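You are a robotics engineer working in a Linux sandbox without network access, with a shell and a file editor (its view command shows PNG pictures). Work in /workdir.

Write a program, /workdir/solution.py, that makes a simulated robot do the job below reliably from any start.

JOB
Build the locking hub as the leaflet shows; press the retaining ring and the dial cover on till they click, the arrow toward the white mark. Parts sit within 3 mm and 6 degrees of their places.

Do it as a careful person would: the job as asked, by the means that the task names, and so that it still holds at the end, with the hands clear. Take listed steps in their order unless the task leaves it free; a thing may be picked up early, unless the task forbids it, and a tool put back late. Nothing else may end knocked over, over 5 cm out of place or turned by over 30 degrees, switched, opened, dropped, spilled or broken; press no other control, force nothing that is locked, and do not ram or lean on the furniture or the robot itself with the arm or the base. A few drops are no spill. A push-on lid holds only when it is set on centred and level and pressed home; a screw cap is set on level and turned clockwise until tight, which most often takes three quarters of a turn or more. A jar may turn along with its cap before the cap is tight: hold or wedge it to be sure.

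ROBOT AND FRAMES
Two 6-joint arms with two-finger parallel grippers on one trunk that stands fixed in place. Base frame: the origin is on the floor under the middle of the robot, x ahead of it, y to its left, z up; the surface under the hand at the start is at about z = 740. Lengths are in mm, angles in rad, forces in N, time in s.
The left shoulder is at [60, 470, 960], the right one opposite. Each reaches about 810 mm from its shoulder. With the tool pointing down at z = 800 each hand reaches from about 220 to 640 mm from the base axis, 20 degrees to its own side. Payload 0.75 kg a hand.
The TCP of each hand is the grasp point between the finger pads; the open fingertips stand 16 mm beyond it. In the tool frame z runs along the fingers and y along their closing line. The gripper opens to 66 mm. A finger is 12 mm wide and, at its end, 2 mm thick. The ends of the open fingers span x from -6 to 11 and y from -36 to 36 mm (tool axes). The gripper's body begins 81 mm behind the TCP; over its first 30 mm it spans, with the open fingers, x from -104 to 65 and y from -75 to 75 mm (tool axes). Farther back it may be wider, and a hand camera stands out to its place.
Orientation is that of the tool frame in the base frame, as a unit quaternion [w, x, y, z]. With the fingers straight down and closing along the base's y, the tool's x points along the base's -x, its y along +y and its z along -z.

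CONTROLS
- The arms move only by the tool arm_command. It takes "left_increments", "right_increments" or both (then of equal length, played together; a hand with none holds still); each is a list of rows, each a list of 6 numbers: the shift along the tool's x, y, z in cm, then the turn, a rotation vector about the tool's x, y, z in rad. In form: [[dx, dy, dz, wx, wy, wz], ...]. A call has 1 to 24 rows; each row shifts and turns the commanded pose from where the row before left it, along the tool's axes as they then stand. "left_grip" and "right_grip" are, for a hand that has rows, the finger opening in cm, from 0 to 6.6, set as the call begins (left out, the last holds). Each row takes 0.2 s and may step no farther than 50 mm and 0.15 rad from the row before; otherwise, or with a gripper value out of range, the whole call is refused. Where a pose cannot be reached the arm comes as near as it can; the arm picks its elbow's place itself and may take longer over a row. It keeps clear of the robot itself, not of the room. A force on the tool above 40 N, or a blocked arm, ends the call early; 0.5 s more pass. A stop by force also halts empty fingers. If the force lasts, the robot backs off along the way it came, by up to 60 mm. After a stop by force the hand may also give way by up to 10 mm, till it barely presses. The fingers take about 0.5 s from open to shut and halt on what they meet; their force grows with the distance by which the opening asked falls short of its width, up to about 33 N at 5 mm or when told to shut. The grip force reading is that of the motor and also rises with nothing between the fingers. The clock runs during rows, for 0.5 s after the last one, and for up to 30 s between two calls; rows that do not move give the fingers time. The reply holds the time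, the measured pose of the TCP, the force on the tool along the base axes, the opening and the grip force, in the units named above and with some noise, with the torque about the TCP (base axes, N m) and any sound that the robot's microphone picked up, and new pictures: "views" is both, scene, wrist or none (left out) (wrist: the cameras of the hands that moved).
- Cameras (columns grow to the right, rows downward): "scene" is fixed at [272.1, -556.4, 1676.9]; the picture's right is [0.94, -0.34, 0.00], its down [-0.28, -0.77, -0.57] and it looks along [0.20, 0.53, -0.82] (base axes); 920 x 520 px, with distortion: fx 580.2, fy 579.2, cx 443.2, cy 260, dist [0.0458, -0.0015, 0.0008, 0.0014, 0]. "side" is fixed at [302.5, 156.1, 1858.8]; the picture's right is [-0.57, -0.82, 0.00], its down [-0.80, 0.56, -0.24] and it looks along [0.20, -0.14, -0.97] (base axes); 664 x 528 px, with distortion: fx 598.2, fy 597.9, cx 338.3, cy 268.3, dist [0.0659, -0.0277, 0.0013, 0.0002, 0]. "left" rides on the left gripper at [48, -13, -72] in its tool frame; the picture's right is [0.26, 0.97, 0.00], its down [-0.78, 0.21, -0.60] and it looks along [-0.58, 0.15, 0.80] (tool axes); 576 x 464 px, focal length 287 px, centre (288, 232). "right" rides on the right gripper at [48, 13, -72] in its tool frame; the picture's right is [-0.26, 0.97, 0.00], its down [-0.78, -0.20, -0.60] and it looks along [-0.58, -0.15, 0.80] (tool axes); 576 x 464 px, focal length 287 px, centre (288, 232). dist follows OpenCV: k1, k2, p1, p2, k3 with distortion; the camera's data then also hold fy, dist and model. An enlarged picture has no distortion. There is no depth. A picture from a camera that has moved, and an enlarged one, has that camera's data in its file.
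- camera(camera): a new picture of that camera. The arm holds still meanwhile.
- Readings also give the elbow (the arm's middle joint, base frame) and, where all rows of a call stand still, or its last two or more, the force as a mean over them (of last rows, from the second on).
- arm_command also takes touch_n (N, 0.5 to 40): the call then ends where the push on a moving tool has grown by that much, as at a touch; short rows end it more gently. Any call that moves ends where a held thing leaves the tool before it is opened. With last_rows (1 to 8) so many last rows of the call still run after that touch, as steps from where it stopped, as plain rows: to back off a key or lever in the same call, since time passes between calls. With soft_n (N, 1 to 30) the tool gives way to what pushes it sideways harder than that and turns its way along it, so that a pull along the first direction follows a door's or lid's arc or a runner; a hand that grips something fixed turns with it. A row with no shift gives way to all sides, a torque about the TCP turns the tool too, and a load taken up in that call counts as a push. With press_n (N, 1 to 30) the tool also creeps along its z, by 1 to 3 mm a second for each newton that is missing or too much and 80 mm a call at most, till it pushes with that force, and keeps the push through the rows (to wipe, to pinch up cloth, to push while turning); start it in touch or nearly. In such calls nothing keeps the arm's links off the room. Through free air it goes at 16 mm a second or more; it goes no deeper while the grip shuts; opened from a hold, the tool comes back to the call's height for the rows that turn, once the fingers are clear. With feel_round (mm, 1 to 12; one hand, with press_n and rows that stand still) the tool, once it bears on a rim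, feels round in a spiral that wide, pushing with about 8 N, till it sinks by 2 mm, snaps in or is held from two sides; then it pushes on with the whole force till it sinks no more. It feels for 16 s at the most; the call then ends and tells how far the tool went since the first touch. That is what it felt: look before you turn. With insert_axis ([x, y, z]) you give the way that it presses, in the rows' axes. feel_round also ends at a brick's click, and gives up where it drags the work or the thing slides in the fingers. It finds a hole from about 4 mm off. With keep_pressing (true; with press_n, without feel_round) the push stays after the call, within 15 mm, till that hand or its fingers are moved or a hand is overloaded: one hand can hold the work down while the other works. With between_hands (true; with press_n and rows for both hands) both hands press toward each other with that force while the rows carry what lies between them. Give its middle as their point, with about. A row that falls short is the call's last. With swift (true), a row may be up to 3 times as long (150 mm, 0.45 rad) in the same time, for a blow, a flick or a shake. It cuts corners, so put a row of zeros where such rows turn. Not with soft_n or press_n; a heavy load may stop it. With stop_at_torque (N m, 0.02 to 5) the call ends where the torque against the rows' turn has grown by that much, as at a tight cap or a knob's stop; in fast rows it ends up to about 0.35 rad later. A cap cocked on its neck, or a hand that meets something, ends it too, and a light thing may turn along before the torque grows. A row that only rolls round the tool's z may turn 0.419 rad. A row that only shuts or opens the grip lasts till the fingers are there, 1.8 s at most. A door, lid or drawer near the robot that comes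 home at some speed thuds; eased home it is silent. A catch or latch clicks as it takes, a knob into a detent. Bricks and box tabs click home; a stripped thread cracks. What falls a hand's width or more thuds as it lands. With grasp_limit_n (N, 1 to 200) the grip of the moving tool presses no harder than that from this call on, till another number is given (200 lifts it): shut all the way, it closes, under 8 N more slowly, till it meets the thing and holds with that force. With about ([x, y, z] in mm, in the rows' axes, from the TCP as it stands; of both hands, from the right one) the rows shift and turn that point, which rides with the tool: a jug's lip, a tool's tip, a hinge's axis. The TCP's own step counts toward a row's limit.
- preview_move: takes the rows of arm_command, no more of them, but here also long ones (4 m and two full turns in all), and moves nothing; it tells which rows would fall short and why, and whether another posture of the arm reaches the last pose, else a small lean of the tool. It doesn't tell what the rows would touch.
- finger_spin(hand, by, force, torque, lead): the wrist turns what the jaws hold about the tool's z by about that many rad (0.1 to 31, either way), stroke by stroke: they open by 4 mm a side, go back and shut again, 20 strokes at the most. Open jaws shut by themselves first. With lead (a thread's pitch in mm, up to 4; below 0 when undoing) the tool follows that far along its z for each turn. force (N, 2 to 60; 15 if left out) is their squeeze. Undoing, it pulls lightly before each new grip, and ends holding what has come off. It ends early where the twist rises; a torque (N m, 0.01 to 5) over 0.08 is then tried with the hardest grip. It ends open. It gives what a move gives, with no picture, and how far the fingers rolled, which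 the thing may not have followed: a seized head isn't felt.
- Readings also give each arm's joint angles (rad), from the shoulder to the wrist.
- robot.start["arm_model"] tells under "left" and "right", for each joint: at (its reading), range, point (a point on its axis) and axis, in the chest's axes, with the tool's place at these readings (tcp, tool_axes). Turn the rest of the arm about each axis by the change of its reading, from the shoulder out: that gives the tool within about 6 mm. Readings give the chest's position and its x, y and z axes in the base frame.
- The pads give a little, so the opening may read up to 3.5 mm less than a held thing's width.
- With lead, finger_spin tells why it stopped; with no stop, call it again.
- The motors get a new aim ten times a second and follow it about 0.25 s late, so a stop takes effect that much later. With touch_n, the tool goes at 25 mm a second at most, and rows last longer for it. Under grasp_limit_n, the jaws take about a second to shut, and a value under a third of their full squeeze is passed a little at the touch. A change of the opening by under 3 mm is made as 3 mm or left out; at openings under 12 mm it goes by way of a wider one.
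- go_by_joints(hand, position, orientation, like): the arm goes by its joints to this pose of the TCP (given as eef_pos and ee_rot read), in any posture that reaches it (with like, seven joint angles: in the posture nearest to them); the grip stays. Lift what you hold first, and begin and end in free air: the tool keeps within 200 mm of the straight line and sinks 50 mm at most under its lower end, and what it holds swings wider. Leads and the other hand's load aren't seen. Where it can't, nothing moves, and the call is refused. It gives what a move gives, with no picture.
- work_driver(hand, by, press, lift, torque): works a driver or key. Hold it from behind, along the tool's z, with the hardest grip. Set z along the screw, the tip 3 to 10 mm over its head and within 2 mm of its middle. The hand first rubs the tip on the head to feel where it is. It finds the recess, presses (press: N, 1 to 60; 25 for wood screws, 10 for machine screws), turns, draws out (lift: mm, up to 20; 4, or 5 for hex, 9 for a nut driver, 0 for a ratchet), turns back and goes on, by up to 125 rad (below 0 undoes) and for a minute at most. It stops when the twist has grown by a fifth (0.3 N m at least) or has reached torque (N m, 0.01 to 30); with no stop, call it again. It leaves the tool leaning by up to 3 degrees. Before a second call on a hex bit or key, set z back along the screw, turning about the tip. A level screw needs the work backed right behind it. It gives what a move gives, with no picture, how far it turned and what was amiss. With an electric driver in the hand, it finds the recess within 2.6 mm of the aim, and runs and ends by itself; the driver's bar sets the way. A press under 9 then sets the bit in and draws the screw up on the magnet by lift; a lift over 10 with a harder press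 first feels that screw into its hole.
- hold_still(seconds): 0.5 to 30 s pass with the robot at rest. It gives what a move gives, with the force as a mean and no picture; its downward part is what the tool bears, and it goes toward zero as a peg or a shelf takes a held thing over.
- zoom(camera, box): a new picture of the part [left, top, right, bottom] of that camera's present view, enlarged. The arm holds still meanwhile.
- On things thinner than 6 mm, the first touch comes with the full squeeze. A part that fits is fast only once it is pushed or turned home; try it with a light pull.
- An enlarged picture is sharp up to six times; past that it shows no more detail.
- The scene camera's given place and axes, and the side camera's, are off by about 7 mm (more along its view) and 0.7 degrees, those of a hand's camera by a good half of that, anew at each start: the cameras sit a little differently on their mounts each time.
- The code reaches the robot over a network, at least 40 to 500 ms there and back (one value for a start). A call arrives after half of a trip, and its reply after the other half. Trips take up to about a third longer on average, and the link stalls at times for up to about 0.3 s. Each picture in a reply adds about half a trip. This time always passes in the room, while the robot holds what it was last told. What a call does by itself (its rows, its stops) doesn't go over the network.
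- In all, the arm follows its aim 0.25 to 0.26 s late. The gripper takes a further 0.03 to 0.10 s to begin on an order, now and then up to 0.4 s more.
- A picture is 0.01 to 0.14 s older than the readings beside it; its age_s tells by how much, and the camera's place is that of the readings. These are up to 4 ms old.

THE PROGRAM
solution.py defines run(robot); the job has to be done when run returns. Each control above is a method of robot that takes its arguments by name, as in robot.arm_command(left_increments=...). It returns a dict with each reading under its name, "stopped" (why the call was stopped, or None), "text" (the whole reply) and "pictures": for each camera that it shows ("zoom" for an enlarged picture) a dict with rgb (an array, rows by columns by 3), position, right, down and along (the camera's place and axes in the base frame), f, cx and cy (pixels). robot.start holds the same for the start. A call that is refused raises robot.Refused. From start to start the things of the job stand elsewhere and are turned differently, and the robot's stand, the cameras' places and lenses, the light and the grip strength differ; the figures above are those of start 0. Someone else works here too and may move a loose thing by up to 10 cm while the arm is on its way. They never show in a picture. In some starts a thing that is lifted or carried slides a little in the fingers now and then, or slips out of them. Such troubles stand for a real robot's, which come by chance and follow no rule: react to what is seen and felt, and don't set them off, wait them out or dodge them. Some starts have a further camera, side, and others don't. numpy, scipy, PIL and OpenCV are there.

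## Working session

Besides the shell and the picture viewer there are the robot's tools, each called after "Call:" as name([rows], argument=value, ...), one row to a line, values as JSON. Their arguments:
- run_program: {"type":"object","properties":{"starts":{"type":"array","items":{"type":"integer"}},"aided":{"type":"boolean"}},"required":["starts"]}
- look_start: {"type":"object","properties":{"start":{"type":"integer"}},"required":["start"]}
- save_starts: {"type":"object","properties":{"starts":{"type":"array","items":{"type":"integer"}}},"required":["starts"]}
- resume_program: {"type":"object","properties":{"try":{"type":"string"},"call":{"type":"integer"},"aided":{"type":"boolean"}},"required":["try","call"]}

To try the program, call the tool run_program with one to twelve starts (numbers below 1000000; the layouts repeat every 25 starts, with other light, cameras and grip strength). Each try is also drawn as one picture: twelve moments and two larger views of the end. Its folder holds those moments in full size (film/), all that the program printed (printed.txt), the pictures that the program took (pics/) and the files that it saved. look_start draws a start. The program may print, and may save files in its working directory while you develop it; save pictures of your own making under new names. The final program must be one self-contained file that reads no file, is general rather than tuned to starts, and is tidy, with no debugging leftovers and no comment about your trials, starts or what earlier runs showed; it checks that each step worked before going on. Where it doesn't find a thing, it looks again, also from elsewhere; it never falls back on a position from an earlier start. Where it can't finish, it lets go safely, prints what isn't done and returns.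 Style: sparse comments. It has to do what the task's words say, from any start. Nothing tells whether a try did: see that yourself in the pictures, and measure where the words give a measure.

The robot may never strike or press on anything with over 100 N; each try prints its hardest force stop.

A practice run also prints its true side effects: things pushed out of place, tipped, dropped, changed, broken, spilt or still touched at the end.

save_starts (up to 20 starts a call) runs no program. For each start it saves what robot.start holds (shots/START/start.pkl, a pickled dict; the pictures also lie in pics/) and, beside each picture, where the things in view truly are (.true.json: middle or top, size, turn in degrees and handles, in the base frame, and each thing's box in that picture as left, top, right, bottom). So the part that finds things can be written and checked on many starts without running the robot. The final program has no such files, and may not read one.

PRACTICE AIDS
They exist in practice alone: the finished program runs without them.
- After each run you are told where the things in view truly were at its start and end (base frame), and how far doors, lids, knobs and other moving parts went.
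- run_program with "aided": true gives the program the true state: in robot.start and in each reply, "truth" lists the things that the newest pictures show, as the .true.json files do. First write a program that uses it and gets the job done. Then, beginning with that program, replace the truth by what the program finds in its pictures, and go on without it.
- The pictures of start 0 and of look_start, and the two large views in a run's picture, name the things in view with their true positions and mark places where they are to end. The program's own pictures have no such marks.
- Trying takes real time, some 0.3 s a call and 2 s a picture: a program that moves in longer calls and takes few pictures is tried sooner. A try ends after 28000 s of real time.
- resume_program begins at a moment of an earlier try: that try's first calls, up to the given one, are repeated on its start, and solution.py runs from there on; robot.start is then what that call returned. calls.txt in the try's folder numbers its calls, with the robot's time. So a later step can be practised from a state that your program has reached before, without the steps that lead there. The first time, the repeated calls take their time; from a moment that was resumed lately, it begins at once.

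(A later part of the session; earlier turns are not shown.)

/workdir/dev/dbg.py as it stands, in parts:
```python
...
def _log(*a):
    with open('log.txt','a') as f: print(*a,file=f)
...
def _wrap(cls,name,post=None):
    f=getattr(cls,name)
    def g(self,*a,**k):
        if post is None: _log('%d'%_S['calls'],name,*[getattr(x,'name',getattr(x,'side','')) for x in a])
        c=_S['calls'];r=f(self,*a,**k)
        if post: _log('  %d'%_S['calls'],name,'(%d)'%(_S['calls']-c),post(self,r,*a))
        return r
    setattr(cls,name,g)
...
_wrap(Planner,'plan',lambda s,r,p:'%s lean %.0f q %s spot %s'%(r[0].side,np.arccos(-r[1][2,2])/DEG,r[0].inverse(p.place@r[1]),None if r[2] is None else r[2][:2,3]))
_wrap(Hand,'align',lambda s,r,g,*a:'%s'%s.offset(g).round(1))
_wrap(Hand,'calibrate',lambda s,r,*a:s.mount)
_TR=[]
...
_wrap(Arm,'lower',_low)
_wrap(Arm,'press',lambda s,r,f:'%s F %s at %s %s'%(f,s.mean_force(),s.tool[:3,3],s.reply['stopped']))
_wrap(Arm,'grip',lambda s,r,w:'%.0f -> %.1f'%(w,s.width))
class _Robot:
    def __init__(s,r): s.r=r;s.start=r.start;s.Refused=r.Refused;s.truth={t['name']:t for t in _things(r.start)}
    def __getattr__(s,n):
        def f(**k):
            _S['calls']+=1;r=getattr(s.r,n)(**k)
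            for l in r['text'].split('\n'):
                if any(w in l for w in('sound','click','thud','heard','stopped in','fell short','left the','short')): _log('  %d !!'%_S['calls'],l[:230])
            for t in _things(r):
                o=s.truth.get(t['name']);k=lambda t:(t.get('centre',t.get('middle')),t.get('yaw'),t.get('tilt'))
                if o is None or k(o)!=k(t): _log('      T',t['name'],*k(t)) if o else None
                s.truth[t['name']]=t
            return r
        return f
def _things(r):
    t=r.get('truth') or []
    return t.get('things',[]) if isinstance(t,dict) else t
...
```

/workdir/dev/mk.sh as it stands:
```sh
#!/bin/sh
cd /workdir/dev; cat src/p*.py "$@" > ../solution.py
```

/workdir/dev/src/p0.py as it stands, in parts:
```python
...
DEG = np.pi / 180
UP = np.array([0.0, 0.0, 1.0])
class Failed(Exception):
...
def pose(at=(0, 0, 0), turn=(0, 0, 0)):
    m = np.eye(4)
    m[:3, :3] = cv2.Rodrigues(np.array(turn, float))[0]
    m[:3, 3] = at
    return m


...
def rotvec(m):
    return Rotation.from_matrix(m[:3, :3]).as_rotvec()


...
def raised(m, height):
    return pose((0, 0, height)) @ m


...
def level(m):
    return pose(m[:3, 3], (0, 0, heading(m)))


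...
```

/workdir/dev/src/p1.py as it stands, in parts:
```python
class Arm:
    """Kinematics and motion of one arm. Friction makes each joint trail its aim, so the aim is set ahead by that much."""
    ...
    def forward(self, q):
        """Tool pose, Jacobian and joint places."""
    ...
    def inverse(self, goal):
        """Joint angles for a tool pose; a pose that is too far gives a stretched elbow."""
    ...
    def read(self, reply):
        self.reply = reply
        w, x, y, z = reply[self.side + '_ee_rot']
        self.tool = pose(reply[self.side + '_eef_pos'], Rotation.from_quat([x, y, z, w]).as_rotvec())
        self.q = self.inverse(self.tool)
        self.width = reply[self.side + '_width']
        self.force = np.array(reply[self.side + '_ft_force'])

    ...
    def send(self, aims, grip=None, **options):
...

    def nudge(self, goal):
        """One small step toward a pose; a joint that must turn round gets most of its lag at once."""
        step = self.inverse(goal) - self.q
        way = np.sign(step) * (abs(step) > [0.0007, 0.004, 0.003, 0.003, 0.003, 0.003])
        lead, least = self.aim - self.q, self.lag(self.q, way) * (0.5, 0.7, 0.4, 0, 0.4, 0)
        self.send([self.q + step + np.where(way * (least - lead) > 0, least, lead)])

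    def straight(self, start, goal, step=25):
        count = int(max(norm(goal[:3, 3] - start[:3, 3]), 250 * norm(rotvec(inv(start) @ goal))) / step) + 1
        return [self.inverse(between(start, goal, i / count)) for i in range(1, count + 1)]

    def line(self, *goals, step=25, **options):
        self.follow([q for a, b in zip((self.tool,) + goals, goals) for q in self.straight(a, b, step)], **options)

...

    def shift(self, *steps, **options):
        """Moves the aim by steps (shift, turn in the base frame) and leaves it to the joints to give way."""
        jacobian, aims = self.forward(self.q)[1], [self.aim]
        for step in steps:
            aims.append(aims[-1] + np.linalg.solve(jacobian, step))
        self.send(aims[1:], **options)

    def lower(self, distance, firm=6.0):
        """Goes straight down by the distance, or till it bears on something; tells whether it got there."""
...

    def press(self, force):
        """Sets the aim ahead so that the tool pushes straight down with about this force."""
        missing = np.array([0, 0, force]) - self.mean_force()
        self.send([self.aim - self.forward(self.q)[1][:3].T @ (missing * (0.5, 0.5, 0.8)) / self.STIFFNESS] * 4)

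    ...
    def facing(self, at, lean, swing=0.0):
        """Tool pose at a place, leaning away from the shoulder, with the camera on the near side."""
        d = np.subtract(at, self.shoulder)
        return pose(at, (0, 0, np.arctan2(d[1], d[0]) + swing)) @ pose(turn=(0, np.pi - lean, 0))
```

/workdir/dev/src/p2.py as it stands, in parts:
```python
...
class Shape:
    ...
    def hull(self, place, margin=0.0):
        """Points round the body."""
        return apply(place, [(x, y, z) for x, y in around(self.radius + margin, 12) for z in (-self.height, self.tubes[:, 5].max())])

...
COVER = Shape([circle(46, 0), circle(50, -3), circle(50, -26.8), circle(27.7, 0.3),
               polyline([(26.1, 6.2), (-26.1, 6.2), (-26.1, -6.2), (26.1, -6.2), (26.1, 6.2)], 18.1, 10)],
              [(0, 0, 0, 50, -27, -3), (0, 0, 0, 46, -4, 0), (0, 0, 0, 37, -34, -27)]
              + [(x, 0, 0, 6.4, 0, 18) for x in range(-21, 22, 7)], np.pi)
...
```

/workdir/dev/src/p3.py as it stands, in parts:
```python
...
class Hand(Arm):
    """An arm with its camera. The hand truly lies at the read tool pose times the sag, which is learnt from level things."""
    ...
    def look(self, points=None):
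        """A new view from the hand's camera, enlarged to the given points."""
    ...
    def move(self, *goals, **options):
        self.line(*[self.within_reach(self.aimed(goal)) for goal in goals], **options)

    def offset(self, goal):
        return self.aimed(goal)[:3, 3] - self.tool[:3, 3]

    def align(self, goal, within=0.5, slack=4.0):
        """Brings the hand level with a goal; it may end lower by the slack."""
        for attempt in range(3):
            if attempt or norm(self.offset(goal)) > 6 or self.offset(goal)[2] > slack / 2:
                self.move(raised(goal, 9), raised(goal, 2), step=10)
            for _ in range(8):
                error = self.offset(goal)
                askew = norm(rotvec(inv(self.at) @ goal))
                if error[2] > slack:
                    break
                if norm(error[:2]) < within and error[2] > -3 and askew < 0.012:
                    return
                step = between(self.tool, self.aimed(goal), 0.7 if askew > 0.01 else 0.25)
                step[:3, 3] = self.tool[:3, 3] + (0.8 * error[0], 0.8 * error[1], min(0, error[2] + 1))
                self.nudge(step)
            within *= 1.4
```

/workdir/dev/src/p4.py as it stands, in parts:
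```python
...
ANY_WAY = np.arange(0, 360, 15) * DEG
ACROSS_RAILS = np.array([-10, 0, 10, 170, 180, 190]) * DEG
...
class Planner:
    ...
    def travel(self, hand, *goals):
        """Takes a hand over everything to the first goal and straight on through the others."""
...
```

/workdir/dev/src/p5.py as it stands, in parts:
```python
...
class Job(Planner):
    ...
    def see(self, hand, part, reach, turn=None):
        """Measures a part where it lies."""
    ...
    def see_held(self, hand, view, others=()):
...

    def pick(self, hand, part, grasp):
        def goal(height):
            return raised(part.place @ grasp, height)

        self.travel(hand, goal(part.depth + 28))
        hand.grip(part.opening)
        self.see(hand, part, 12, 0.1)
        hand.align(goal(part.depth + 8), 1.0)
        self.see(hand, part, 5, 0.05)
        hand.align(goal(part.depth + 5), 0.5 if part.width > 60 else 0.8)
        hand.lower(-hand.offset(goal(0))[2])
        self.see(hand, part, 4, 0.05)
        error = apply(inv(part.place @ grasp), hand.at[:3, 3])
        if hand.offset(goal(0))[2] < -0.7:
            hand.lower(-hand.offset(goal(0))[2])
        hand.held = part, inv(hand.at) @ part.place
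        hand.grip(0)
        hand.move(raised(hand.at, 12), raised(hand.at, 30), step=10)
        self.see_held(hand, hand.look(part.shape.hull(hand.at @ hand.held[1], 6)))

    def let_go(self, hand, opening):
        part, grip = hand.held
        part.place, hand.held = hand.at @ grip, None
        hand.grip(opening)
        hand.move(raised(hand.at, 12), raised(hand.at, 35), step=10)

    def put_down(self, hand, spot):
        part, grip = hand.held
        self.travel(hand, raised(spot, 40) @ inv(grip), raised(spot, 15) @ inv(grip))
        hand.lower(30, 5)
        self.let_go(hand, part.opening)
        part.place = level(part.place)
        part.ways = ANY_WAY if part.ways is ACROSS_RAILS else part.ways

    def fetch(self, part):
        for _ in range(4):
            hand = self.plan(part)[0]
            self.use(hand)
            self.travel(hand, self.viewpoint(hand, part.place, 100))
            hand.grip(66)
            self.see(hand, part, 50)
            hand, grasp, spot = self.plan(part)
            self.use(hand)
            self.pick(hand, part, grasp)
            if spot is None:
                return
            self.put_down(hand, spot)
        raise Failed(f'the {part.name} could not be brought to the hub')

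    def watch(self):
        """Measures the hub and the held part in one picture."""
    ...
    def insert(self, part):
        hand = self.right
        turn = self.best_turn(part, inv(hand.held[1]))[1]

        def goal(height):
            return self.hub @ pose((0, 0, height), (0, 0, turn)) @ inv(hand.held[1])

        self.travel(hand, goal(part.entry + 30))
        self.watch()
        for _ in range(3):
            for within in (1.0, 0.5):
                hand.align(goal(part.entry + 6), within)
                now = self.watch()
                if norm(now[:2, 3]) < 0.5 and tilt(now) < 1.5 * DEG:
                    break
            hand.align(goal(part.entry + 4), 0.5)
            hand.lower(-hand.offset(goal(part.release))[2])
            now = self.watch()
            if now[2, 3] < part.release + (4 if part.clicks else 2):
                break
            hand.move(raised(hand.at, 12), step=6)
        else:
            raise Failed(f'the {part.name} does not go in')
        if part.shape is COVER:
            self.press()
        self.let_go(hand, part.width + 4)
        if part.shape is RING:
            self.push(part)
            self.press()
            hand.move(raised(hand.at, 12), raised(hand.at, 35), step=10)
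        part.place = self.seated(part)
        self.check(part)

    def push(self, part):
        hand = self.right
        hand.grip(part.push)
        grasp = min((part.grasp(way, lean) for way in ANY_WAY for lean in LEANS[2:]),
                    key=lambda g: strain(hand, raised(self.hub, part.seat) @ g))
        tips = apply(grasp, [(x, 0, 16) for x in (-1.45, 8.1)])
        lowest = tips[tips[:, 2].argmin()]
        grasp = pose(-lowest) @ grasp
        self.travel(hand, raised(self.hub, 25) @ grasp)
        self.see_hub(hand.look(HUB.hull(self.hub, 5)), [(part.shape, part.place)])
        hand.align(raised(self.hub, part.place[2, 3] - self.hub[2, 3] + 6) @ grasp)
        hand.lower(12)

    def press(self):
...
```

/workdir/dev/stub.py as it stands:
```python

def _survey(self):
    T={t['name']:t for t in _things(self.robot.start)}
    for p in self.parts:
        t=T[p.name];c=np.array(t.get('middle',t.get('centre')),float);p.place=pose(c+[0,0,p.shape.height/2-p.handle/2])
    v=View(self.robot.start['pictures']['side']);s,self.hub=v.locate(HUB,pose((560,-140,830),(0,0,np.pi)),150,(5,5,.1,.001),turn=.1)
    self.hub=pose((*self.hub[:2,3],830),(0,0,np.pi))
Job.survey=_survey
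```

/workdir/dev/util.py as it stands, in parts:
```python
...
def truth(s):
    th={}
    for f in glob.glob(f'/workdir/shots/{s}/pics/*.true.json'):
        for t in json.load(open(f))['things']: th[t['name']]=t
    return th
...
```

```bash
cd /workdir; cat $(ls -d runs/* | tail -1)/log.txt
```

```text
fast
   [-1.6  2.3 -9. ] [-0.6  1.7  1.2  1.9 -1.9 -4.5]
   [ -1.9   0.3 -14.7] [  2.1   0.9 -16.9   3.6  18.   -2.4]
   [ -3.3   1.1 -13. ] [  2.    6.9 -21.8  -0.5  13.8   0.8]
   [ -4.7   3.  -13.9] [ -3.3  12.  -34.1   8.3  19.   -7.5]
   [-1.7 -1.2 -9.6] [ 6.2  4.8 -7.6 -3.2  6.4  6.6]
   [-0.7 -2.  -9.7] [ 7.6 -1.1  3.3 -3.3  1.5  6. ]
slow
   [ -3.4   0.1 -16. ] [  4.4  -2.4 -12.1  -4.1   5.8   1.8]
   [ -3.    0.3 -14.8] [  3.3   1.9 -17.8  -0.9  12.9  -2.3]
   [ -1.9  -0.7 -12.1] [ 4.8  1.6 -9.2 -0.6  8.5  1.7]
   [ -2.1   0.5 -15. ] [  3.   -1.4 -12.5  -0.5  13.   -0.2]
   [ -1.2  -0.  -12. ] [ 4.  -4.2  2.9 -1.6  0.7  3.8]
   [ -1.7   1.4 -12.7] [ 2.6 -0.7 -6.5 -4.6  7.7  0.8]
slow+hold
   [ -3.8   1.1 -15. ] [  1.8   3.9 -21.5   0.1  12.3   0.4]
   [ -2.1   1.7 -14.4] [ 1.8 -4.2 -4.3 -3.7  4.6 -0.3]
   [ -2.3   0.6 -14. ] [ 2.1 -5.1 -0.8  2.2 -0.2 -0.1]
   [ -2.9   0.6 -13.9] [ 2.7 -2.6 -4.8 -0.5 -0.1 -1.1]
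   [ -2.6   1.  -12.4] [  1.8   5.2 -17.    0.8  12.8  -1.8]
   [ -1.3   1.5 -13.5] [ 2.1 -6.5  2.5 -3.   1.9 -0.2]
hold
   [ -1.3   1.5 -13.5] [ 2.1 -6.5  2.5 -3.   1.9 -0.2]
   [ -1.3   1.5 -13.5] [ 2.1 -6.5  2.5 -3.   1.9 -0.2]
   [ -1.3   1.5 -13.6] [ 2.1 -6.5  2.3 -3.   2.1 -0.2]
joint 0 0.001
   [ -1.3   1.5 -13.6] [ 3.1 -6.5  2.3 -3.   2.1 -0.2]
   [ -1.2   2.1 -13.6] [ 3.  -6.6  2.5 -2.5  2.1 -1.5]
   [ -1.4   2.6 -13.6] [ 4.1 -5.2 -0.6 -5.7  4.4  4.2]
   [ -1.4   3.  -13.6] [ 4.5 -5.1 -0.6 -5.9  4.3  5.5]
   [ -1.4   3.6 -13.5] [ 4.4 -5.1 -0.2 -5.4  3.9  4.3]
   [ -1.4   4.2 -13.5] [ 4.4 -4.9 -0.8 -4.9  4.2  3.1]
   [ -1.4   4.8 -13.7] [ 4.3 -5.1 -1.  -4.4  4.6  1.9]
   [ -1.5   5.7 -13.7] [ 3.9 -4.9 -1.4 -4.3  4.7  2.4]
   [ -1.3   6.7 -13.7] [ 3.2 -6.1  0.9 -3.5  3.6  0.3]
   [ -1.5   7.5 -13.7] [ 3.4 -3.8 -3.8 -5.4  7.1  0.9]
   [ -1.5   7.5 -13.7] [ 4.4 -3.8 -3.8 -5.4  7.1  0.9]
   [ -1.4   8.8 -13.6] [ 3.3 -4.4 -2.3 -4.4  6.1 -1.5]
joint 0 -0.001
   [ -1.2   8.7 -13.5] [ 2.4 -5.6  0.4 -4.5  4.7 -1.4]
   [ -1.7   8.7 -15.2] [ 1.5 -6.2 -3.5 -5.2  7.  -1.7]
   [ -1.9   8.8 -15.5] [ 0.4 -5.2 -6.6 -5.1  9.  -1.8]
   [ -1.9   8.8 -15.5] [-0.6 -5.2 -6.6 -5.1  9.  -1.8]
   [ -1.9   8.8 -15.5] [-1.6 -5.2 -6.6 -5.1  9.  -1.8]
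   [ -2.    8.7 -16. ] [-2.9 -5.6 -7.2 -3.5  9.7 -0.1]
   [ -2.2   7.2 -16.2] [ -1.3  -4.4 -10.3  -4.7  11.5   3. ]
   [ -2.4   6.9 -16.7] [-1.6 -5.5 -9.2 -5.6  9.4  3.3]
   [ -2.4   6.9 -16.7] [-2.6 -5.5 -9.2 -5.6  9.4  3.3]
   [ -2.2   5.8 -16.6] [-1.8 -6.6 -6.8 -6.   8.1  3.3]
   [ -2.4   5.1 -16.6] [-2.4 -6.6 -6.6 -3.4  7.   0.1]
   [ -2.4   5.1 -16.6] [-3.4 -6.6 -6.6 -3.4  7.   0.1]
   [ -2.4   4.3 -16.4] [-2.9 -6.  -7.  -4.1  6.9  1.9]
   [ -2.2   2.8 -16.6] [-1.6 -7.  -5.8 -4.3  6.9  0.4]
joint 2 0.002
   [ -2.2   2.8 -16.6] [-1.6 -7.  -3.8 -4.3  6.9  0.4]
   [ -2.7   2.9 -17.3] [-1.8 -5.  -8.  -4.2 11.2  0.2]
   [ -2.9   2.9 -17.8] [-2.  -6.5 -4.2 -3.2  8.1  1.5]
   [ -3.    2.5 -17.9] [-1.4 -6.3 -2.9 -3.4  8.6  2.3]
   [ -4.    2.4 -20.1] [-0.7 -6.3 -7.4 -5.8 11.3  5.7]
   [ -4.2   2.5 -20.2] [-0.5 -7.  -4.  -6.6  8.7  6.2]
joint 2 -0.002
   [ -4.2   2.5 -20.2] [-0.5 -7.  -6.  -6.6  8.7  6.2]
   [ -4.3   2.4 -19.1] [-0.4 -5.7 -6.7 -6.7  6.2  6.3]
   [ -4.2   2.5 -19. ] [-0.5 -6.  -7.8 -6.6  5.6  6.1]
   [ -4.    2.4 -18.6] [-0.4 -6.9 -6.7 -6.6  3.3  6.2]
   [ -2.8   2.2 -15.3] [-0.6 -7.3  2.3 -5.  -3.5  5.5]
   [ -2.5   2.3 -15.5] [ -0.4 -11.1   7.4  -5.8  -8.7   5.9]
   [ -1.1   2.5 -15.1] [ -1.1 -12.9   8.5  -4.5  -3.5   1. ]
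   [ -1.1   2.5 -15.1] [ -0.7 -15.   11.1  -5.8  -8.    3.7]
   [ -1.1   2.5 -15.1] [ -0.7 -15.    9.1  -5.8  -8.    3.7]
   [ -1.1   2.3 -19.2] [ -0.8 -16.1  -5.   -4.6   7.2   1.3]
   [ -1.1   2.3 -19.2] [ -0.8 -16.1  -7.   -4.6   7.2   1.3]
   [ -0.4   2.5 -16.3] [ -1.3 -16.3   0.5  -4.   -0.5   2.6]
   [ -0.5   2.5 -16.1] [ -1.  -17.2   1.5  -4.9  -4.4   3.1]
   [  0.7   2.1 -12.3] [ -0.3 -15.    6.4  -5.2  -6.8   4.5]
   [  2.1   2.2 -11.8] [ -0.6 -16.2   6.6  -4.4  -1.5   2.1]
   [  2.2   2.2 -11.5] [ -0.6 -16.9   6.9  -4.4  -3.2   2. ]
```

```bash
cd /workdir/dev; cat > e9.py <<'EOF'

def run(robot):
    np.set_printoptions(precision=2,suppress=True,linewidth=170)
    out=open('log.txt','w')
    h=Hand(robot,'left');h.line(h.facing(h.shoulder + (230, -47, 30), 0))
    h=Hand(robot,'right')
    g=h.facing((560,-50,885),28*DEG)
    h.line(raised(g,45),raised(g,20))
    g=h.tool.copy();q0=h.q.copy()
    c,s=np.cos(h.q[0]),np.sin(h.q[0]);R=np.array([[c,s,0],[-s,c,0],[0,0,1]])
    def go(row,n,name):
        print(name,file=out)
        for k in range(n):
            r=robot.arm_command(right_increments=[row]);h.read(r)
            print('  ',(R@(h.tool[:3,3]-g[:3,3])).round(1),(rotvec(inv(g)@h.tool)*1000).round(1),r['right_ee_rot'],((h.q-q0)*1000).round(0),r['right_joint angles'][1::2],file=out)
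    go([0,0,0,0,0,.001],14,'roll 1 mrad')
    go([0,.06,0,0,0,0],14,'y .6')
    d=-g[2,:3]*.06
    go([*d,0,0,0],20,'down .6')
    print(h.reply['text'],file=out)
EOF
./mk.sh e9.py
```

```text
(no output)
```

Call:
run_program(starts=[0])

```text
start 0: the program ran to its end; ended at 47 s after 50 calls; force stops 0; side effects: none; picture: runs/019_start0/film.png
truly, at the start (base frame, mm): thrust washer middle [539.0, 275.0, 762.0], turned -65.0 degrees; drive gear middle [576.0, 364.0, 759.0], turned -170.0 degrees; return spring middle [374.0, -4.0, 747.0], turned -129.0 degrees; dial spring middle [412.0, -87.0, 746.0], turned -127.0 degrees; clutch ring middle [498.0, -266.0, 746.0], turned 100.0 degrees; cam cup middle [380.0, -301.0, 753.0], turned -125.0 degrees; retaining ring middle [577.0, 193.0, 762.0], turned -65.0 degrees; dial cover middle [651.0, -325.0, 766.0], turned -162.0 degrees
truly, at the end (base frame, mm): thrust washer middle [539.0, 275.0, 762.0], turned -65.0 degrees; drive gear middle [576.0, 364.0, 759.0], turned -170.0 degrees; return spring middle [374.0, -4.0, 747.0], turned -129.0 degrees; dial spring middle [412.0, -87.0, 746.0], turned -127.0 degrees; clutch ring middle [498.0, -266.0, 746.0], turned 100.0 degrees; cam cup middle [380.0, -301.0, 753.0], turned -125.0 degrees; retaining ring middle [577.0, 193.0, 762.0], turned -65.0 degrees; dial cover middle [651.0, -325.0, 766.0], turned -162.0 degrees; leaflet middle [864.0, -50.0, 873.0], turned -90.0 degrees; parts board middle [608.0, 257.0, 750.0], turned -65.0 degrees
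```

```bash
cd /workdir; cat $(ls -d runs/* | tail -1)/log.txt
```

```text
roll 1 mrad
   [-0.8 -0.1 -3.9] [0.7 4.8 0.6] [0.222, -0.33, 0.914, 0.084] [-0.  3.  7. -1. -5.  1.] [0.84, 0.855, 0.967]
   [-0.8 -0.1 -3.9] [0.7 4.8 0.6] [0.222, -0.33, 0.914, 0.084] [-0.  3.  7. -1. -5.  1.] [0.84, 0.855, 0.967]
   [-0.6 -0.  -4.4] [-0.7  1.8  0.2] [0.223, -0.33, 0.913, 0.085] [ -0.   1.  12.   1. -11.  -1.] [0.84, 0.857, 0.963]
   [-0.6 -0.  -4.4] [-0.7  1.8  0.2] [0.223, -0.33, 0.913, 0.085] [ -0.   1.  12.   1. -11.  -1.] [0.84, 0.857, 0.963]
   [-0.6 -0.  -4.4] [-0.7  1.8  0.2] [0.223, -0.33, 0.913, 0.085] [ -0.   1.  12.   1. -11.  -1.] [0.84, 0.857, 0.963]
   [-0.6 -0.  -4.4] [-0.7  1.8  0.2] [0.223, -0.33, 0.913, 0.085] [ -0.   1.  12.   1. -11.  -1.] [0.84, 0.857, 0.963]
   [-0.6 -0.  -4.4] [-0.7  1.8  0.2] [0.223, -0.33, 0.913, 0.085] [ -0.   1.  12.   1. -11.  -1.] [0.84, 0.857, 0.963]
   [-1.3 -0.  -6.6] [-1.1  4.1  1. ] [0.222, -0.33, 0.914, 0.085] [ -1.   1.  19.   2. -16.  -1.] [0.84, 0.864, 0.958]
   [-1.3 -0.  -6.6] [-1.1  4.1  1. ] [0.222, -0.33, 0.914, 0.085] [ -1.   1.  19.   2. -16.  -1.] [0.84, 0.864, 0.958]
   [-1.3 -0.  -6.6] [-1.1  4.1  1. ] [0.222, -0.33, 0.914, 0.085] [ -1.   1.  19.   2. -16.  -1.] [0.84, 0.864, 0.958]
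   [-1.4 -0.7 -6.6] [-4.4  2.6  3.7] [0.222, -0.329, 0.914, 0.087] [ -3.  -1.  22.   7. -19.  -3.] [0.84, 0.864, 0.958]
   [-1.4 -0.7 -6.6] [-4.4  2.6  3.7] [0.222, -0.329, 0.914, 0.087] [ -3.  -1.  22.   7. -19.  -3.] [0.84, 0.864, 0.958]
   [-1.3 -0.6 -6.6] [-2.7  4.9  5.3] [0.221, -0.328, 0.914, 0.086] [ -2.   2.  17.   5. -14.   1.] [0.84, 0.864, 0.958]
   [-1.3 -0.6 -6.6] [-2.7  4.9  5.3] [0.221, -0.328, 0.914, 0.086] [ -2.   2.  17.   5. -14.   1.] [0.84, 0.864, 0.958]
y .6
   [-1.3 -0.6 -6.6] [-3.5  4.4 10. ] [0.221, -0.326, 0.915, 0.087] [ -2.   1.  18.   6. -15.   5.] [0.84, 0.864, 0.958]
   [-1.3 -0.6 -6.6] [-3.5  4.4 10. ] [0.221, -0.326, 0.915, 0.087] [ -2.   1.  18.   6. -15.   5.] [0.84, 0.864, 0.958]
   [-1.3 -0.6 -6.6] [-3.5  4.4 10. ] [0.221, -0.326, 0.915, 0.087] [ -2.   1.  18.   6. -15.   5.] [0.84, 0.864, 0.958]
   [-1.3 -0.6 -6.6] [-3.1  4.2 11.9] [0.221, -0.325, 0.915, 0.087] [ -2.   1.  19.   5. -16.   7.] [0.84, 0.864, 0.958]
   [-1.3 -0.6 -6.6] [-3.1  4.2 11.9] [0.221, -0.325, 0.915, 0.087] [ -2.   1.  19.   5. -16.   7.] [0.84, 0.864, 0.958]
   [-1.4 -0.3 -6.6] [-3.1  4.2 11.9] [0.221, -0.325, 0.915, 0.087] [ -2.   1.  20.   5. -16.   8.] [0.84, 0.864, 0.958]
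   [-1.3  0.5 -6.6] [-3.1  4.2 11.9] [0.221, -0.325, 0.915, 0.087] [ -0.   1.  19.   4. -16.   9.] [0.84, 0.864, 0.958]
   [-1.1  0.9 -6.9] [-3.1  4.2 11.9] [0.221, -0.325, 0.915, 0.087] [  1.   3.  17.   4. -15.  10.] [0.84, 0.864, 0.958]
   [-1.3  2.2 -6.8] [-3.1  4.2 11.9] [0.221, -0.325, 0.915, 0.087] [  3.   1.  19.   2. -16.  13.] [0.84, 0.864, 0.958]
   [-1.7  2.7 -6.9] [-2.9  4.6 12.5] [0.221, -0.325, 0.916, 0.087] [  4.  -0.  22.   2. -17.  15.] [0.84, 0.864, 0.96]
   [-1.7  2.7 -6.9] [-2.9  4.6 12.5] [0.221, -0.325, 0.916, 0.087] [  4.  -0.  22.   2. -17.  15.] [0.84, 0.864, 0.962]
   [-1.8  4.  -7. ] [-3.5  6.5 12.7] [0.22, -0.325, 0.916, 0.087] [  6.   1.  20.   1. -15.  17.] [0.84, 0.864, 0.962]
   [-1.9  4.2 -7. ] [-3.5  6.5 12.7] [0.22, -0.325, 0.916, 0.087] [  6.   1.  21.   1. -15.  17.] [0.841, 0.862, 0.963]
   [-1.7  5.2 -7.2] [-1.7  7.1 12.2] [0.22, -0.325, 0.916, 0.086] [  9.   2.  18.  -3. -13.  21.] [0.841, 0.862, 0.963]
down .6
   [-1.7  5.2 -7.2] [-1.7  7.1 12.2] [0.22, -0.325, 0.916, 0.086] [  9.   2.  18.  -3. -13.  21.] [0.841, 0.862, 0.963]
   [-1.7  5.3 -7.2] [-1.7  7.1 12.2] [0.22, -0.325, 0.916, 0.086] [  9.   2.  18.  -3. -13.  22.] [0.841, 0.862, 0.963]
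   [-1.4  5.3 -7.1] [-3.1  4.2 11.9] [0.221, -0.325, 0.915, 0.087] [  8.   1.  20.  -1. -17.  20.] [0.841, 0.862, 0.962]
   [-1.4  5.3 -7.1] [-3.1  4.2 11.9] [0.221, -0.325, 0.915, 0.087] [  8.   1.  20.  -1. -17.  20.] [0.841, 0.862, 0.962]
   [-1.3  5.3 -7. ] [-3.1  4.2 11.9] [0.221, -0.325, 0.915, 0.087] [  8.   1.  20.  -1. -17.  20.] [0.841, 0.862, 0.96]
   [-1.1  5.4 -8.1] [-3.1  4.2 11.9] [0.221, -0.325, 0.915, 0.087] [  8.   3.  20.  -1. -19.  20.] [0.841, 0.867, 0.955]
   [-1.1  5.4 -8.1] [-3.1  4.2 11.9] [0.221, -0.325, 0.915, 0.087] [  8.   3.  20.  -1. -19.  20.] [0.841, 0.867, 0.955]
   [-0.8  5.4 -8. ] [-2.4  2.4 11.7] [0.222, -0.325, 0.915, 0.087] [  9.   3.  20.  -2. -21.  20.] [0.841, 0.867, 0.951]
   [ -2.2   5.5 -11.9] [-4.   6.6 10.9] [0.22, -0.326, 0.916, 0.087] [  8.   3.  33.   0. -29.  18.] [0.841, 0.88, 0.946]
   [ -2.3   5.5 -12.1] [-4.   6.6 10.9] [0.22, -0.326, 0.916, 0.087] [  8.   2.  35.   0. -30.  18.] [0.841, 0.88, 0.944]
   [ -2.3   5.5 -12.1] [-4.   6.6 10.9] [0.22, -0.326, 0.916, 0.087] [  8.   2.  35.   0. -30.  18.] [0.841, 0.88, 0.944]
   [ -2.3   5.5 -12.1] [-4.   6.6 10.9] [0.22, -0.326, 0.916, 0.087] [  8.   2.  35.   0. -30.  18.] [0.841, 0.88, 0.944]
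   [ -2.3   5.5 -12.1] [-4.   6.6 10.9] [0.22, -0.326, 0.916, 0.087] [  8.   2.  35.   0. -30.  18.] [0.841, 0.88, 0.944]
   [ -2.2   6.1 -12.8] [-3.1  4.2 11.9] [0.221, -0.325, 0.915, 0.087] [ 10.   1.  40.  -2. -37.  21.] [0.841, 0.881, 0.941]
   [ -2.3   5.8 -13.4] [-3.1  4.2 11.9] [0.221, -0.325, 0.915, 0.087] [  9.   1.  41.  -1. -39.  21.] [0.841, 0.883, 0.939]
   [ -2.4   6.  -14.2] [-3.1  4.2 11.9] [0.221, -0.325, 0.915, 0.087] [ 10.   1.  44.  -2. -41.  21.] [0.841, 0.887, 0.935]
   [ -2.4   6.  -14.4] [-3.1  4.2 11.9] [0.221, -0.325, 0.915, 0.087] [ 10.   2.  44.  -2. -42.  21.] [0.841, 0.888, 0.935]
   [ -2.4   5.9 -15.2] [-3.1  4.2 11.9] [0.221, -0.325, 0.915, 0.087] [  9.   2.  45.  -1. -44.  21.] [0.841, 0.89, 0.932]
   [ -2.4   5.9 -15.7] [-3.1  4.2 11.9] [0.221, -0.325, 0.915, 0.087] [  9.   3.  46.  -1. -45.  21.] [0.841, 0.892, 0.93]
   [ -2.4   5.8 -16. ] [-3.1  4.2 11.9] [0.221, -0.325, 0.915, 0.087] [  9.   3.  48.  -1. -46.  21.] [0.841, 0.894, 0.929]
time_s: 47.4
left_eef_pos: [290.0, 422.0, 989.3]
left_ee_rot: [0.002, 0.099, 0.995, -0.006]
left_ft_force: [5.7, -2.3, 3.2]
left_moment: [0.09, 0.22, -0.01]
left_width: 66.0
left_gripper_force: 0.0
left_joint angles: [0.195, -0.384, 0.0, 2.196, 0.012, 1.326, -0.007]
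left_elbow: [3.9, 481.1, 1260.0]
right_eef_pos: [554.4, -45.7, 889.6]
right_ee_rot: [0.221, -0.325, 0.915, 0.087]
right_ft_force: [2.8, 2.7, 3.1]
right_moment: [-0.11, 0.2, -0.03]
right_width: 66.0
right_gripper_force: 0.0
right_joint angles: [0.709, 0.841, 0.0, 0.894, 0.005, 0.929, 0.023]
right_elbow: [260.0, -299.2, 1116.0]
right joints allow a turn about the tool's z of: [2.967, -2.967]
chest position: [-0.0, -0.1, 960.0]
chest axes: [[1.0, 0.0, 0.0], [0.0, 1.0, 0.0], [0.0, 0.0, 1.0]]
```

```bash
cd /workdir/dev; cat > e9.py <<'EOF'

def steer(h,lateral,down,mode):
    hand=h.links[4]*h.tool[:3,2]
    turn=np.cross(UP,(*lateral,0))/hand[2]*mode
    step=np.r_[lateral,np.cross(turn,hand)[2]-down,turn]
    h.shift(step/2,step/2)
def run(robot):
    np.set_printoptions(precision=1,suppress=True,linewidth=250)
    out=open('log.txt','w');rng=np.random.default_rng(1)
    h=Hand(robot,'left');h.line(h.facing(h.shoulder + (230, -47, 30), 0))
    h=Hand(robot,'right')
    for x,y,z,l,sw in [(560,-50,865,24,0),(560,-50,865,30,0),(560,-250,865,8,0),(560,-150,865,19,.3),(380,-300,800,0,0),(650,-325,840,24,-.3)]:
        g0=h.facing((x,y,z),l*DEG,sw)
        print(x,y,l,h.inverse(g0).round(2).tolist(),file=out)
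        for mode in (1,1,0):
            h.line(raised(h.tool,max(0,930-h.tool[2,3])),raised(g0,930-z),raised(g0,18))
            c,s=np.cos(h.q[0]),np.sin(h.q[0]);R=np.array([[c,s,0],[-s,c,0],[0,0,1]])
            g=pose((*rng.normal(size=2)*1,0))@g0;E=[]
            for k in range(16):
                e=g[:3,3]-h.tool[:3,3];E.append(-R@e)
                if e[2]>-.5: break
                off=norm(e[:2])
                steer(h,e[:2]*(0.8 if off>.4 else 0),min(3,-e[2]) if off<1 or e[2]<-10 else 0.5,mode)
            print('  ',mode,' '.join('%.1f,%.1f,%.0f'%tuple(e) for e in E),'rot',(rotvec(inv(g)@h.tool)*1000).round(),file=out)
EOF
./mk.sh e9.py
```

```text
(no output)
```

Call:
run_program(starts=[0])

```text
start 0: the program ran to its end; ended at 186 s after 145 calls; force stops 0; side effects: none; picture: runs/020_start0/film.png
truly, at the start (base frame, mm): thrust washer middle [539.0, 275.0, 762.0], turned -65.0 degrees; drive gear middle [576.0, 364.0, 759.0], turned -170.0 degrees; return spring middle [374.0, -4.0, 747.0], turned -129.0 degrees; dial spring middle [412.0, -87.0, 746.0], turned -127.0 degrees; clutch ring middle [498.0, -266.0, 746.0], turned 100.0 degrees; cam cup middle [380.0, -301.0, 753.0], turned -125.0 degrees; retaining ring middle [577.0, 193.0, 762.0], turned -65.0 degrees; dial cover middle [651.0, -325.0, 766.0], turned -162.0 degrees
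truly, at the end (base frame, mm): thrust washer middle [539.0, 275.0, 762.0], turned -65.0 degrees; drive gear middle [576.0, 364.0, 759.0], turned -170.0 degrees; return spring middle [374.0, -4.0, 747.0], turned -129.0 degrees; dial spring middle [412.0, -87.0, 746.0], turned -127.0 degrees; clutch ring middle [498.0, -266.0, 746.0], turned 100.0 degrees; cam cup middle [380.0, -301.0, 753.0], turned -125.0 degrees; retaining ring middle [577.0, 193.0, 762.0], turned -65.0 degrees; dial cover middle [651.0, -325.0, 766.0], turned -162.0 degrees; leaflet middle [864.0, -50.0, 873.0], turned -90.0 degrees; parts board middle [608.0, 257.0, 750.0], turned -65.0 degrees
```

```bash
cd /workdir; cat $(ls -d runs/* | tail -1)/log.txt
```

```text
560 -50 24 [0.7, -0.45, 0.6, -0.0, 1.0, -0.0]
   1 -0.5,0.8,18 -0.9,0.7,12 0.6,-0.4,9 0.2,-0.3,5 -0.3,-0.4,2 -0.2,-0.5,0 rot [-3.  4.  0.]
   1 0.2,1.2,18 -0.6,0.9,12 -1.1,0.9,6 0.9,0.2,4 0.2,-0.0,0 rot [ 7.  2. -6.]
   0 -0.7,1.4,20 0.4,1.3,15 -1.5,1.6,8 -1.7,0.7,6 -0.4,0.8,4 -0.4,-0.3,4 0.7,-0.8,2 1.3,-1.1,2 0.5,-1.0,-2 rot [-5.  3. -1.]
560 -50 30 [0.7, -0.53, 0.79, -0.0, 0.79, 0.0]
   1 -2.0,-1.5,16 -0.5,-0.3,10 0.5,0.9,9 1.0,0.9,9 0.5,-0.3,8 -0.2,-0.2,5 0.1,0.1,2 0.1,-0.1,0 0.3,-0.1,0 rot [ 0. -4. -1.]
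   1 2.2,0.2,17 0.5,-0.9,11 -1.2,-0.9,8 -1.3,0.4,8 0.5,-0.8,7 -0.4,-0.6,4 -0.5,0.8,2 -0.8,0.8,1 -0.0,0.0,-1 rot [-8. -1.  6.]
   0 -3.0,0.5,17 -3.9,0.4,9 1.1,0.1,8 1.2,0.4,8 1.2,0.4,8 -0.4,0.3,4 -0.9,0.3,3 -0.1,0.4,3 0.6,0.4,2 1.1,0.4,2 -0.4,0.4,-2 rot [ 1.  5. -1.]
560 -250 8 [0.41, -0.7, 1.02, -0.0, 1.11, -0.0]
   1 -0.7,1.3,18 1.4,0.3,14 1.3,0.5,11 0.6,-0.7,8 -0.4,-0.5,4 -0.0,-0.7,2 -0.3,0.2,-1 rot [-5. 10.  1.]
   1 3.4,-0.2,18 0.1,-0.3,12 0.9,0.5,11 0.2,1.1,7 -0.1,0.0,7 -0.1,0.0,5 -0.6,0.1,2 -0.9,-0.1,1 0.0,0.1,-1 rot [ 4. 12. -1.]
   0 0.1,1.4,18 -0.3,-0.2,14 0.1,-0.2,12 -0.3,-0.2,9 -1.2,-0.0,5 -1.5,-0.0,3 -1.5,-0.0,3 -1.1,-0.3,-1 rot [-1.  8. -1.]
560 -150 19 [0.53, -0.64, 0.94, 0.13, 0.96, -0.39]
   1 0.6,-0.6,20 -0.5,-0.4,14 -0.2,0.4,10 -0.1,1.0,8 -0.3,0.8,4 0.2,0.8,2 0.4,0.7,-0 rot [ 1. -0.  1.]
   1 0.1,-1.7,16 -0.4,-1.3,10 0.5,0.7,10 -0.7,0.6,5 -0.9,0.5,2 0.2,-0.8,2 0.8,-0.5,1 0.4,0.3,-0 rot [-1. -2.  8.]
   0 -0.7,-1.7,17 -0.6,-0.6,14 -1.1,-0.5,11 -0.6,-0.5,7 -0.0,-0.5,4 0.5,-0.1,2 0.2,-0.4,1 -0.9,-0.2,-1 rot [ 5. -1.  5.]
380 -300 0 [0.49, -1.02, 1.85, 0.0, 0.74, 0.0]
   1 1.7,0.6,23 0.5,-0.3,18 0.3,-0.4,15 0.6,-0.2,11 -0.3,-0.2,7 0.3,-0.2,4 0.5,0.1,3 0.7,-0.3,1 -0.1,0.9,-1 rot [-2. 10. -2.]
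   1 0.0,-0.8,17 0.1,-1.0,13 0.9,0.5,10 0.3,0.6,7 -1.8,-0.2,2 -1.4,0.1,1 0.9,0.8,1 0.0,0.6,0 rot [-1. -2.  2.]
   0 0.5,1.0,18 0.4,0.9,13 0.7,0.1,10 -0.6,-0.0,7 -0.6,-0.1,3 -0.8,-0.3,0 rot [ 1.  4. -4.]
650 -325 24 [0.29, -0.6, 0.98, -0.19, 0.8, 0.45]
   1 -2.5,1.7,15 -1.0,1.4,10 -0.6,-0.0,9 -0.8,-1.0,6 0.3,-0.1,5 1.3,0.3,6 1.6,0.4,4 -1.1,-0.3,1 -1.4,-0.3,-1 rot [ 9.  1. -6.]
   1 -0.0,-2.5,17 -0.9,-1.8,11 -0.1,-0.5,8 1.2,-0.3,7 0.9,0.7,5 0.7,0.8,5 -0.4,0.4,4 -1.2,0.2,1 -1.2,0.2,-1 rot [-11.  12.   7.]
   0 -1.4,-1.2,15 -2.8,-0.9,9 -0.8,-0.2,8 -0.5,0.3,5 0.2,0.1,2 0.4,0.2,1 0.8,0.4,-1 rot [ 4. 12. -0.]
```

```bash
cd /workdir/dev
python3 - <<'EOF'
def sub(f,a,b):
    s=open(f).read();assert s.count(a)==1,(f,a,s.count(a));open(f,'w').write(s.replace(a,b))
def cut(f,a,b,new=''):
    s=open(f).read();i=s.index(a);j=s.index(b,i) if b else len(s);open(f,'w').write(s[:i]+new+s[j:])
cut('src/p1.py','    def nudge(','    def straight(')
cut('src/p1.py','    def shift(','    def press(','''    def steer(self, aside, down):
        """A small step down and aside. The hand swings about the wrist, whose joints have the least friction."""
        hand = self.links[4] * self.tool[:3, 2]
        turn = np.cross(UP, (*aside, 0)) / hand[2]
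        step = np.linalg.solve(self.forward(self.q)[1], np.r_[aside, np.cross(turn, hand)[2] - down, turn])
        self.send([self.aim + step / 2, self.aim + step])

''')
cut('src/p3.py','    def align(',None,'''    def descend(self, goal, gate=None, within=0.9, firm=6.0):
        """Steers down onto a goal, passing a gate height over it only when in line; tells whether nothing stopped it."""
        behind = 0
        for _ in range(40):
            error = self.offset(goal)
            height, off = -error[2], norm(error[:2])
            if height < (0.4 if gate else 1.5):
                return True
            down = np.clip(0.8 * height, 1.2, 3)
            if gate and off > within and gate - 0.5 < height < gate + 4:
                down, within = 0, within + 0.1
            self.steer(0.6 * error[:2] * (off > 0.4), down)
            behind = max(0, behind + down - (height + self.offset(goal)[2]) - 0.2)
            if self.reply['stopped'] or behind > 5 + firm or behind > 1 and self.force[2] > firm:
                break
        return False

    def rise(self, height):
        self.move(raised(self.at, min(12, height / 2)), raised(self.at, height), step=10)

''')
cut('src/p5.py','    def pick(','    def fetch(','''    def pick(self, hand, part, grasp):
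        def goal(height):
            return raised(part.place @ grasp, height)

        self.travel(hand, goal(part.depth + 34))
        hand.grip(part.opening)
        self.see(hand, part, 12, 0.1)
        hand.move(goal(part.depth + 15))
        hand.descend(goal(part.depth + 7))
        self.see(hand, part, 5, 0.05)
        hand.descend(goal(0), part.depth, 0.6 if part.width > 60 else 1.0)
        self.see(hand, part, 4, 0.05)
        hand.held = part, inv(hand.at) @ part.place
        hand.grip(0)
        hand.rise(30)
        self.see_held(hand, hand.look(part.shape.hull(hand.at @ hand.held[1], 6)))

    def let_go(self, hand, opening):
        part, grip = hand.held
        part.place, hand.held = hand.at @ grip, None
        hand.grip(opening)
        hand.rise(35)

    def put_down(self, hand, spot):
        part, grip = hand.held
        self.travel(hand, raised(spot, 40) @ inv(grip), raised(spot, 15) @ inv(grip))
        hand.descend(raised(spot, -20) @ inv(grip), firm=5)
        self.let_go(hand, part.opening)
        part.place = level(part.place)
        part.ways = ANY_WAY if part.ways is ACROSS_RAILS else part.ways

''')
cut('src/p5.py','        self.travel(hand, goal(part.entry + 30))','        if part.shape is COVER:\n            self.press','''        self.travel(hand, goal(part.entry + 34))
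        for _ in range(3):
            self.watch()
            hand.move(goal(part.entry + 16))
            hand.descend(goal(part.entry + 7))
            self.watch()
            hand.descend(goal(part.release), part.entry - part.release)
            now = self.watch()
            if now[2, 3] < part.release + (4 if part.clicks else 2):
                break
            hand.rise(part.entry + 30 - now[2, 3])
        else:
            raise Failed(f'the {part.name} does not go in')
''')
sub('src/p5.py',"            hand.move(raised(hand.at, 12), raised(hand.at, 35), step=10)\n","            hand.rise(35)\n")
sub('src/p5.py','''        hand.align(raised(self.hub, part.place[2, 3] - self.hub[2, 3] + 6) @ grasp)
        hand.lower(12)
''','''        hand.descend(raised(self.hub, part.seat - 4) @ grasp, 10)
''')
cut('dbg.py',"_wrap(Hand,'align'","_wrap(Hand,'calibrate'")
cut('dbg.py',"_TR=[]","_wrap(Arm,'press'","""_TR=[]
_de=Hand.descend;_st=Arm.steer
def _descend(s,g,*a,**k):
    _S['g']=g;_TR[:]=['%.1f,%.1f,%.0f'%tuple(-s.offset(g))];_S['quiet']=1;r=_de(s,g,*a,**k);_S['quiet']=0
    _log('  %d descend'%_S['calls'],r,' '.join(_TR));s.robot.flush();return r
def _steer(s,*a):
    _st(s,*a);_TR.append('%.1f,%.1f,%.0f'%tuple(-s.offset(_S['g']))+('(F%.0f)'%s.force[2] if s.force[2]>4.5 else ''))
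Hand.descend=_descend;Arm.steer=_steer
""")
cut('dbg.py',"            for t in _things(r):\n","            return r\n        return f","""            s.now.update({t['name']:t for t in _things(r)})
            if not _S.get('quiet'): s.flush()
""")
sub('dbg.py',"    def __getattr__(s,n):","""    def flush(s):
        for t in s.now.values():
            o=s.truth.get(t['name']);k=lambda t:(t.get('centre',t.get('middle')),t.get('yaw'),t.get('tilt'))
            if o and k(o)!=k(t): _log('      T',t['name'],*k(t))
            s.truth[t['name']]=t
    def __getattr__(s,n):""")
sub('dbg.py',"s.Refused=r.Refused;","s.Refused=r.Refused;s.now={};")
EOF
./mk.sh dbg.py stub.py
```

```text
(no output)
```

Call:
run_program(starts=[0], aided=true)

```text
start 0: the program ran to its end; ended at 75 s after 40 calls; force stops 0; side effects: none; picture: runs/021_start0/film.png
truly, at the start (base frame, mm): thrust washer middle [539.0, 275.0, 762.0], turned -65.0 degrees; drive gear middle [576.0, 364.0, 759.0], turned -170.0 degrees; return spring middle [374.0, -4.0, 747.0], turned -129.0 degrees; dial spring middle [412.0, -87.0, 746.0], turned -127.0 degrees; clutch ring middle [498.0, -266.0, 746.0], turned 100.0 degrees; cam cup middle [380.0, -301.0, 753.0], turned -125.0 degrees; retaining ring middle [577.0, 193.0, 762.0], turned -65.0 degrees; dial cover middle [651.0, -325.0, 766.0], turned -162.0 degrees
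truly, at the end (base frame, mm): thrust washer middle [379.0, 110.0, 742.0], turned -134.0 degrees; drive gear middle [576.0, 364.0, 759.0], turned -170.0 degrees; return spring middle [374.0, -4.0, 747.0], turned -129.0 degrees; dial spring middle [412.0, -87.0, 746.0], turned -127.0 degrees; clutch ring middle [498.0, -266.0, 746.0], turned 100.0 degrees; cam cup middle [380.0, -301.0, 753.0], turned -125.0 degrees; retaining ring middle [577.0, 193.0, 762.0], turned -65.0 degrees; dial cover middle [651.0, -325.0, 766.0], turned -162.0 degrees; parts board middle [608.0, 257.0, 750.0], turned -65.0 degrees

    ~~~~~~~~~^^^^^^^^^^^^^^^^^^^
  File "solution.py", line 978, in g
    c=_S['calls'];r=f(self,*a,**k)
                    ~^^^^^^^^^^^^^
  File "solution.py", line 818, in pick
    self.see(hand, part, 12, 0.1)
    ~~~~~~~~^^^^^^^^^^^^^^^^^^^^^
  File "solution.py", line 793, in see
    raise Again(f'the {part.name} is not where it was')
<run_path>.Again: the thrust washer is not where it was
```

```bash
cd /workdir; tail -n +22 $(ls -d runs/* | tail -1)/log.txt | cut -c1-220
```

```text
26 put_down left 
      T thrust washer [305.0, 83.0, 752.0] -134.0 2
  30 descend False 3.1,1.3,33 0.5,1.7,28 0.4,0.1,26(F10) 0.5,-0.1,26(F17)
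      T thrust washer [302.0, 81.0, 745.0] -135.0 1
      T thrust washer [302.0, 81.0, 742.0] -135.0 0
  31 grip (1) 66 -> 65.2
  32 plan (0) right lean 24 q [ 1.18 -0.51  1.09 -0.1   0.58  0.21] spot None
  36 grip (1) 66 -> 66.0
   v8 WASHER r50 0.89 [299.6  85.6 741.4] d [-0.9  5.7 -8.7] tilt [ 0.3 -0.1] yaw -45.4 0.1s
   v9 RAILS r3 0.19 [303.4  88.  737.4] d [ 3.2  2.6 -0.1] tilt [0.1 0. ] yaw -1.6 0.3s
  37 plan (0) right lean 24 q [ 1.14 -0.48  1.05  0.1   0.58 -0.21] spot None
37 pick right thrust washer 
      T thrust washer [379.0, 110.0, 742.0] -134.0 0
  39 grip (1) 66 -> 66.0
   v10 WASHER r12 0.02 [295.9  83.5 739.8] d [-4.3 -2.  -1.7] tilt [-1.2  0.1] yaw -1.6 0.4s
Traceback (most recent call last):
  File "solution.py", line 1019, in run
    try: _run(_Robot(robot))
         ~~~~^^^^^^^^^^^^^^^
  File "solution.py", line 957, in run
    Job(robot).build()
    ~~~~~~~~~~~~~~~~^^
  File "solution.py", line 932, in build
    self.fetch(part)
    ~~~~~~~~~~^^^^^^
  File "solution.py", line 852, in fetch
    self.pick(hand, part, grasp)
    ~~~~~~~~~^^^^^^^^^^^^^^^^^^^
  File "solution.py", line 978, in g
    c=_S['calls'];r=f(self,*a,**k)
                    ~^^^^^^^^^^^^^
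  File "solution.py", line 818, in pick
    self.see(hand, part, 12, 0.1)
    ~~~~~~~~^^^^^^^^^^^^^^^^^^^^^
  File "solution.py", line 793, in see
    raise Again(f'the {part.name} is not where it was')
<run_path>.Again: the thrust washer is not where it was
```

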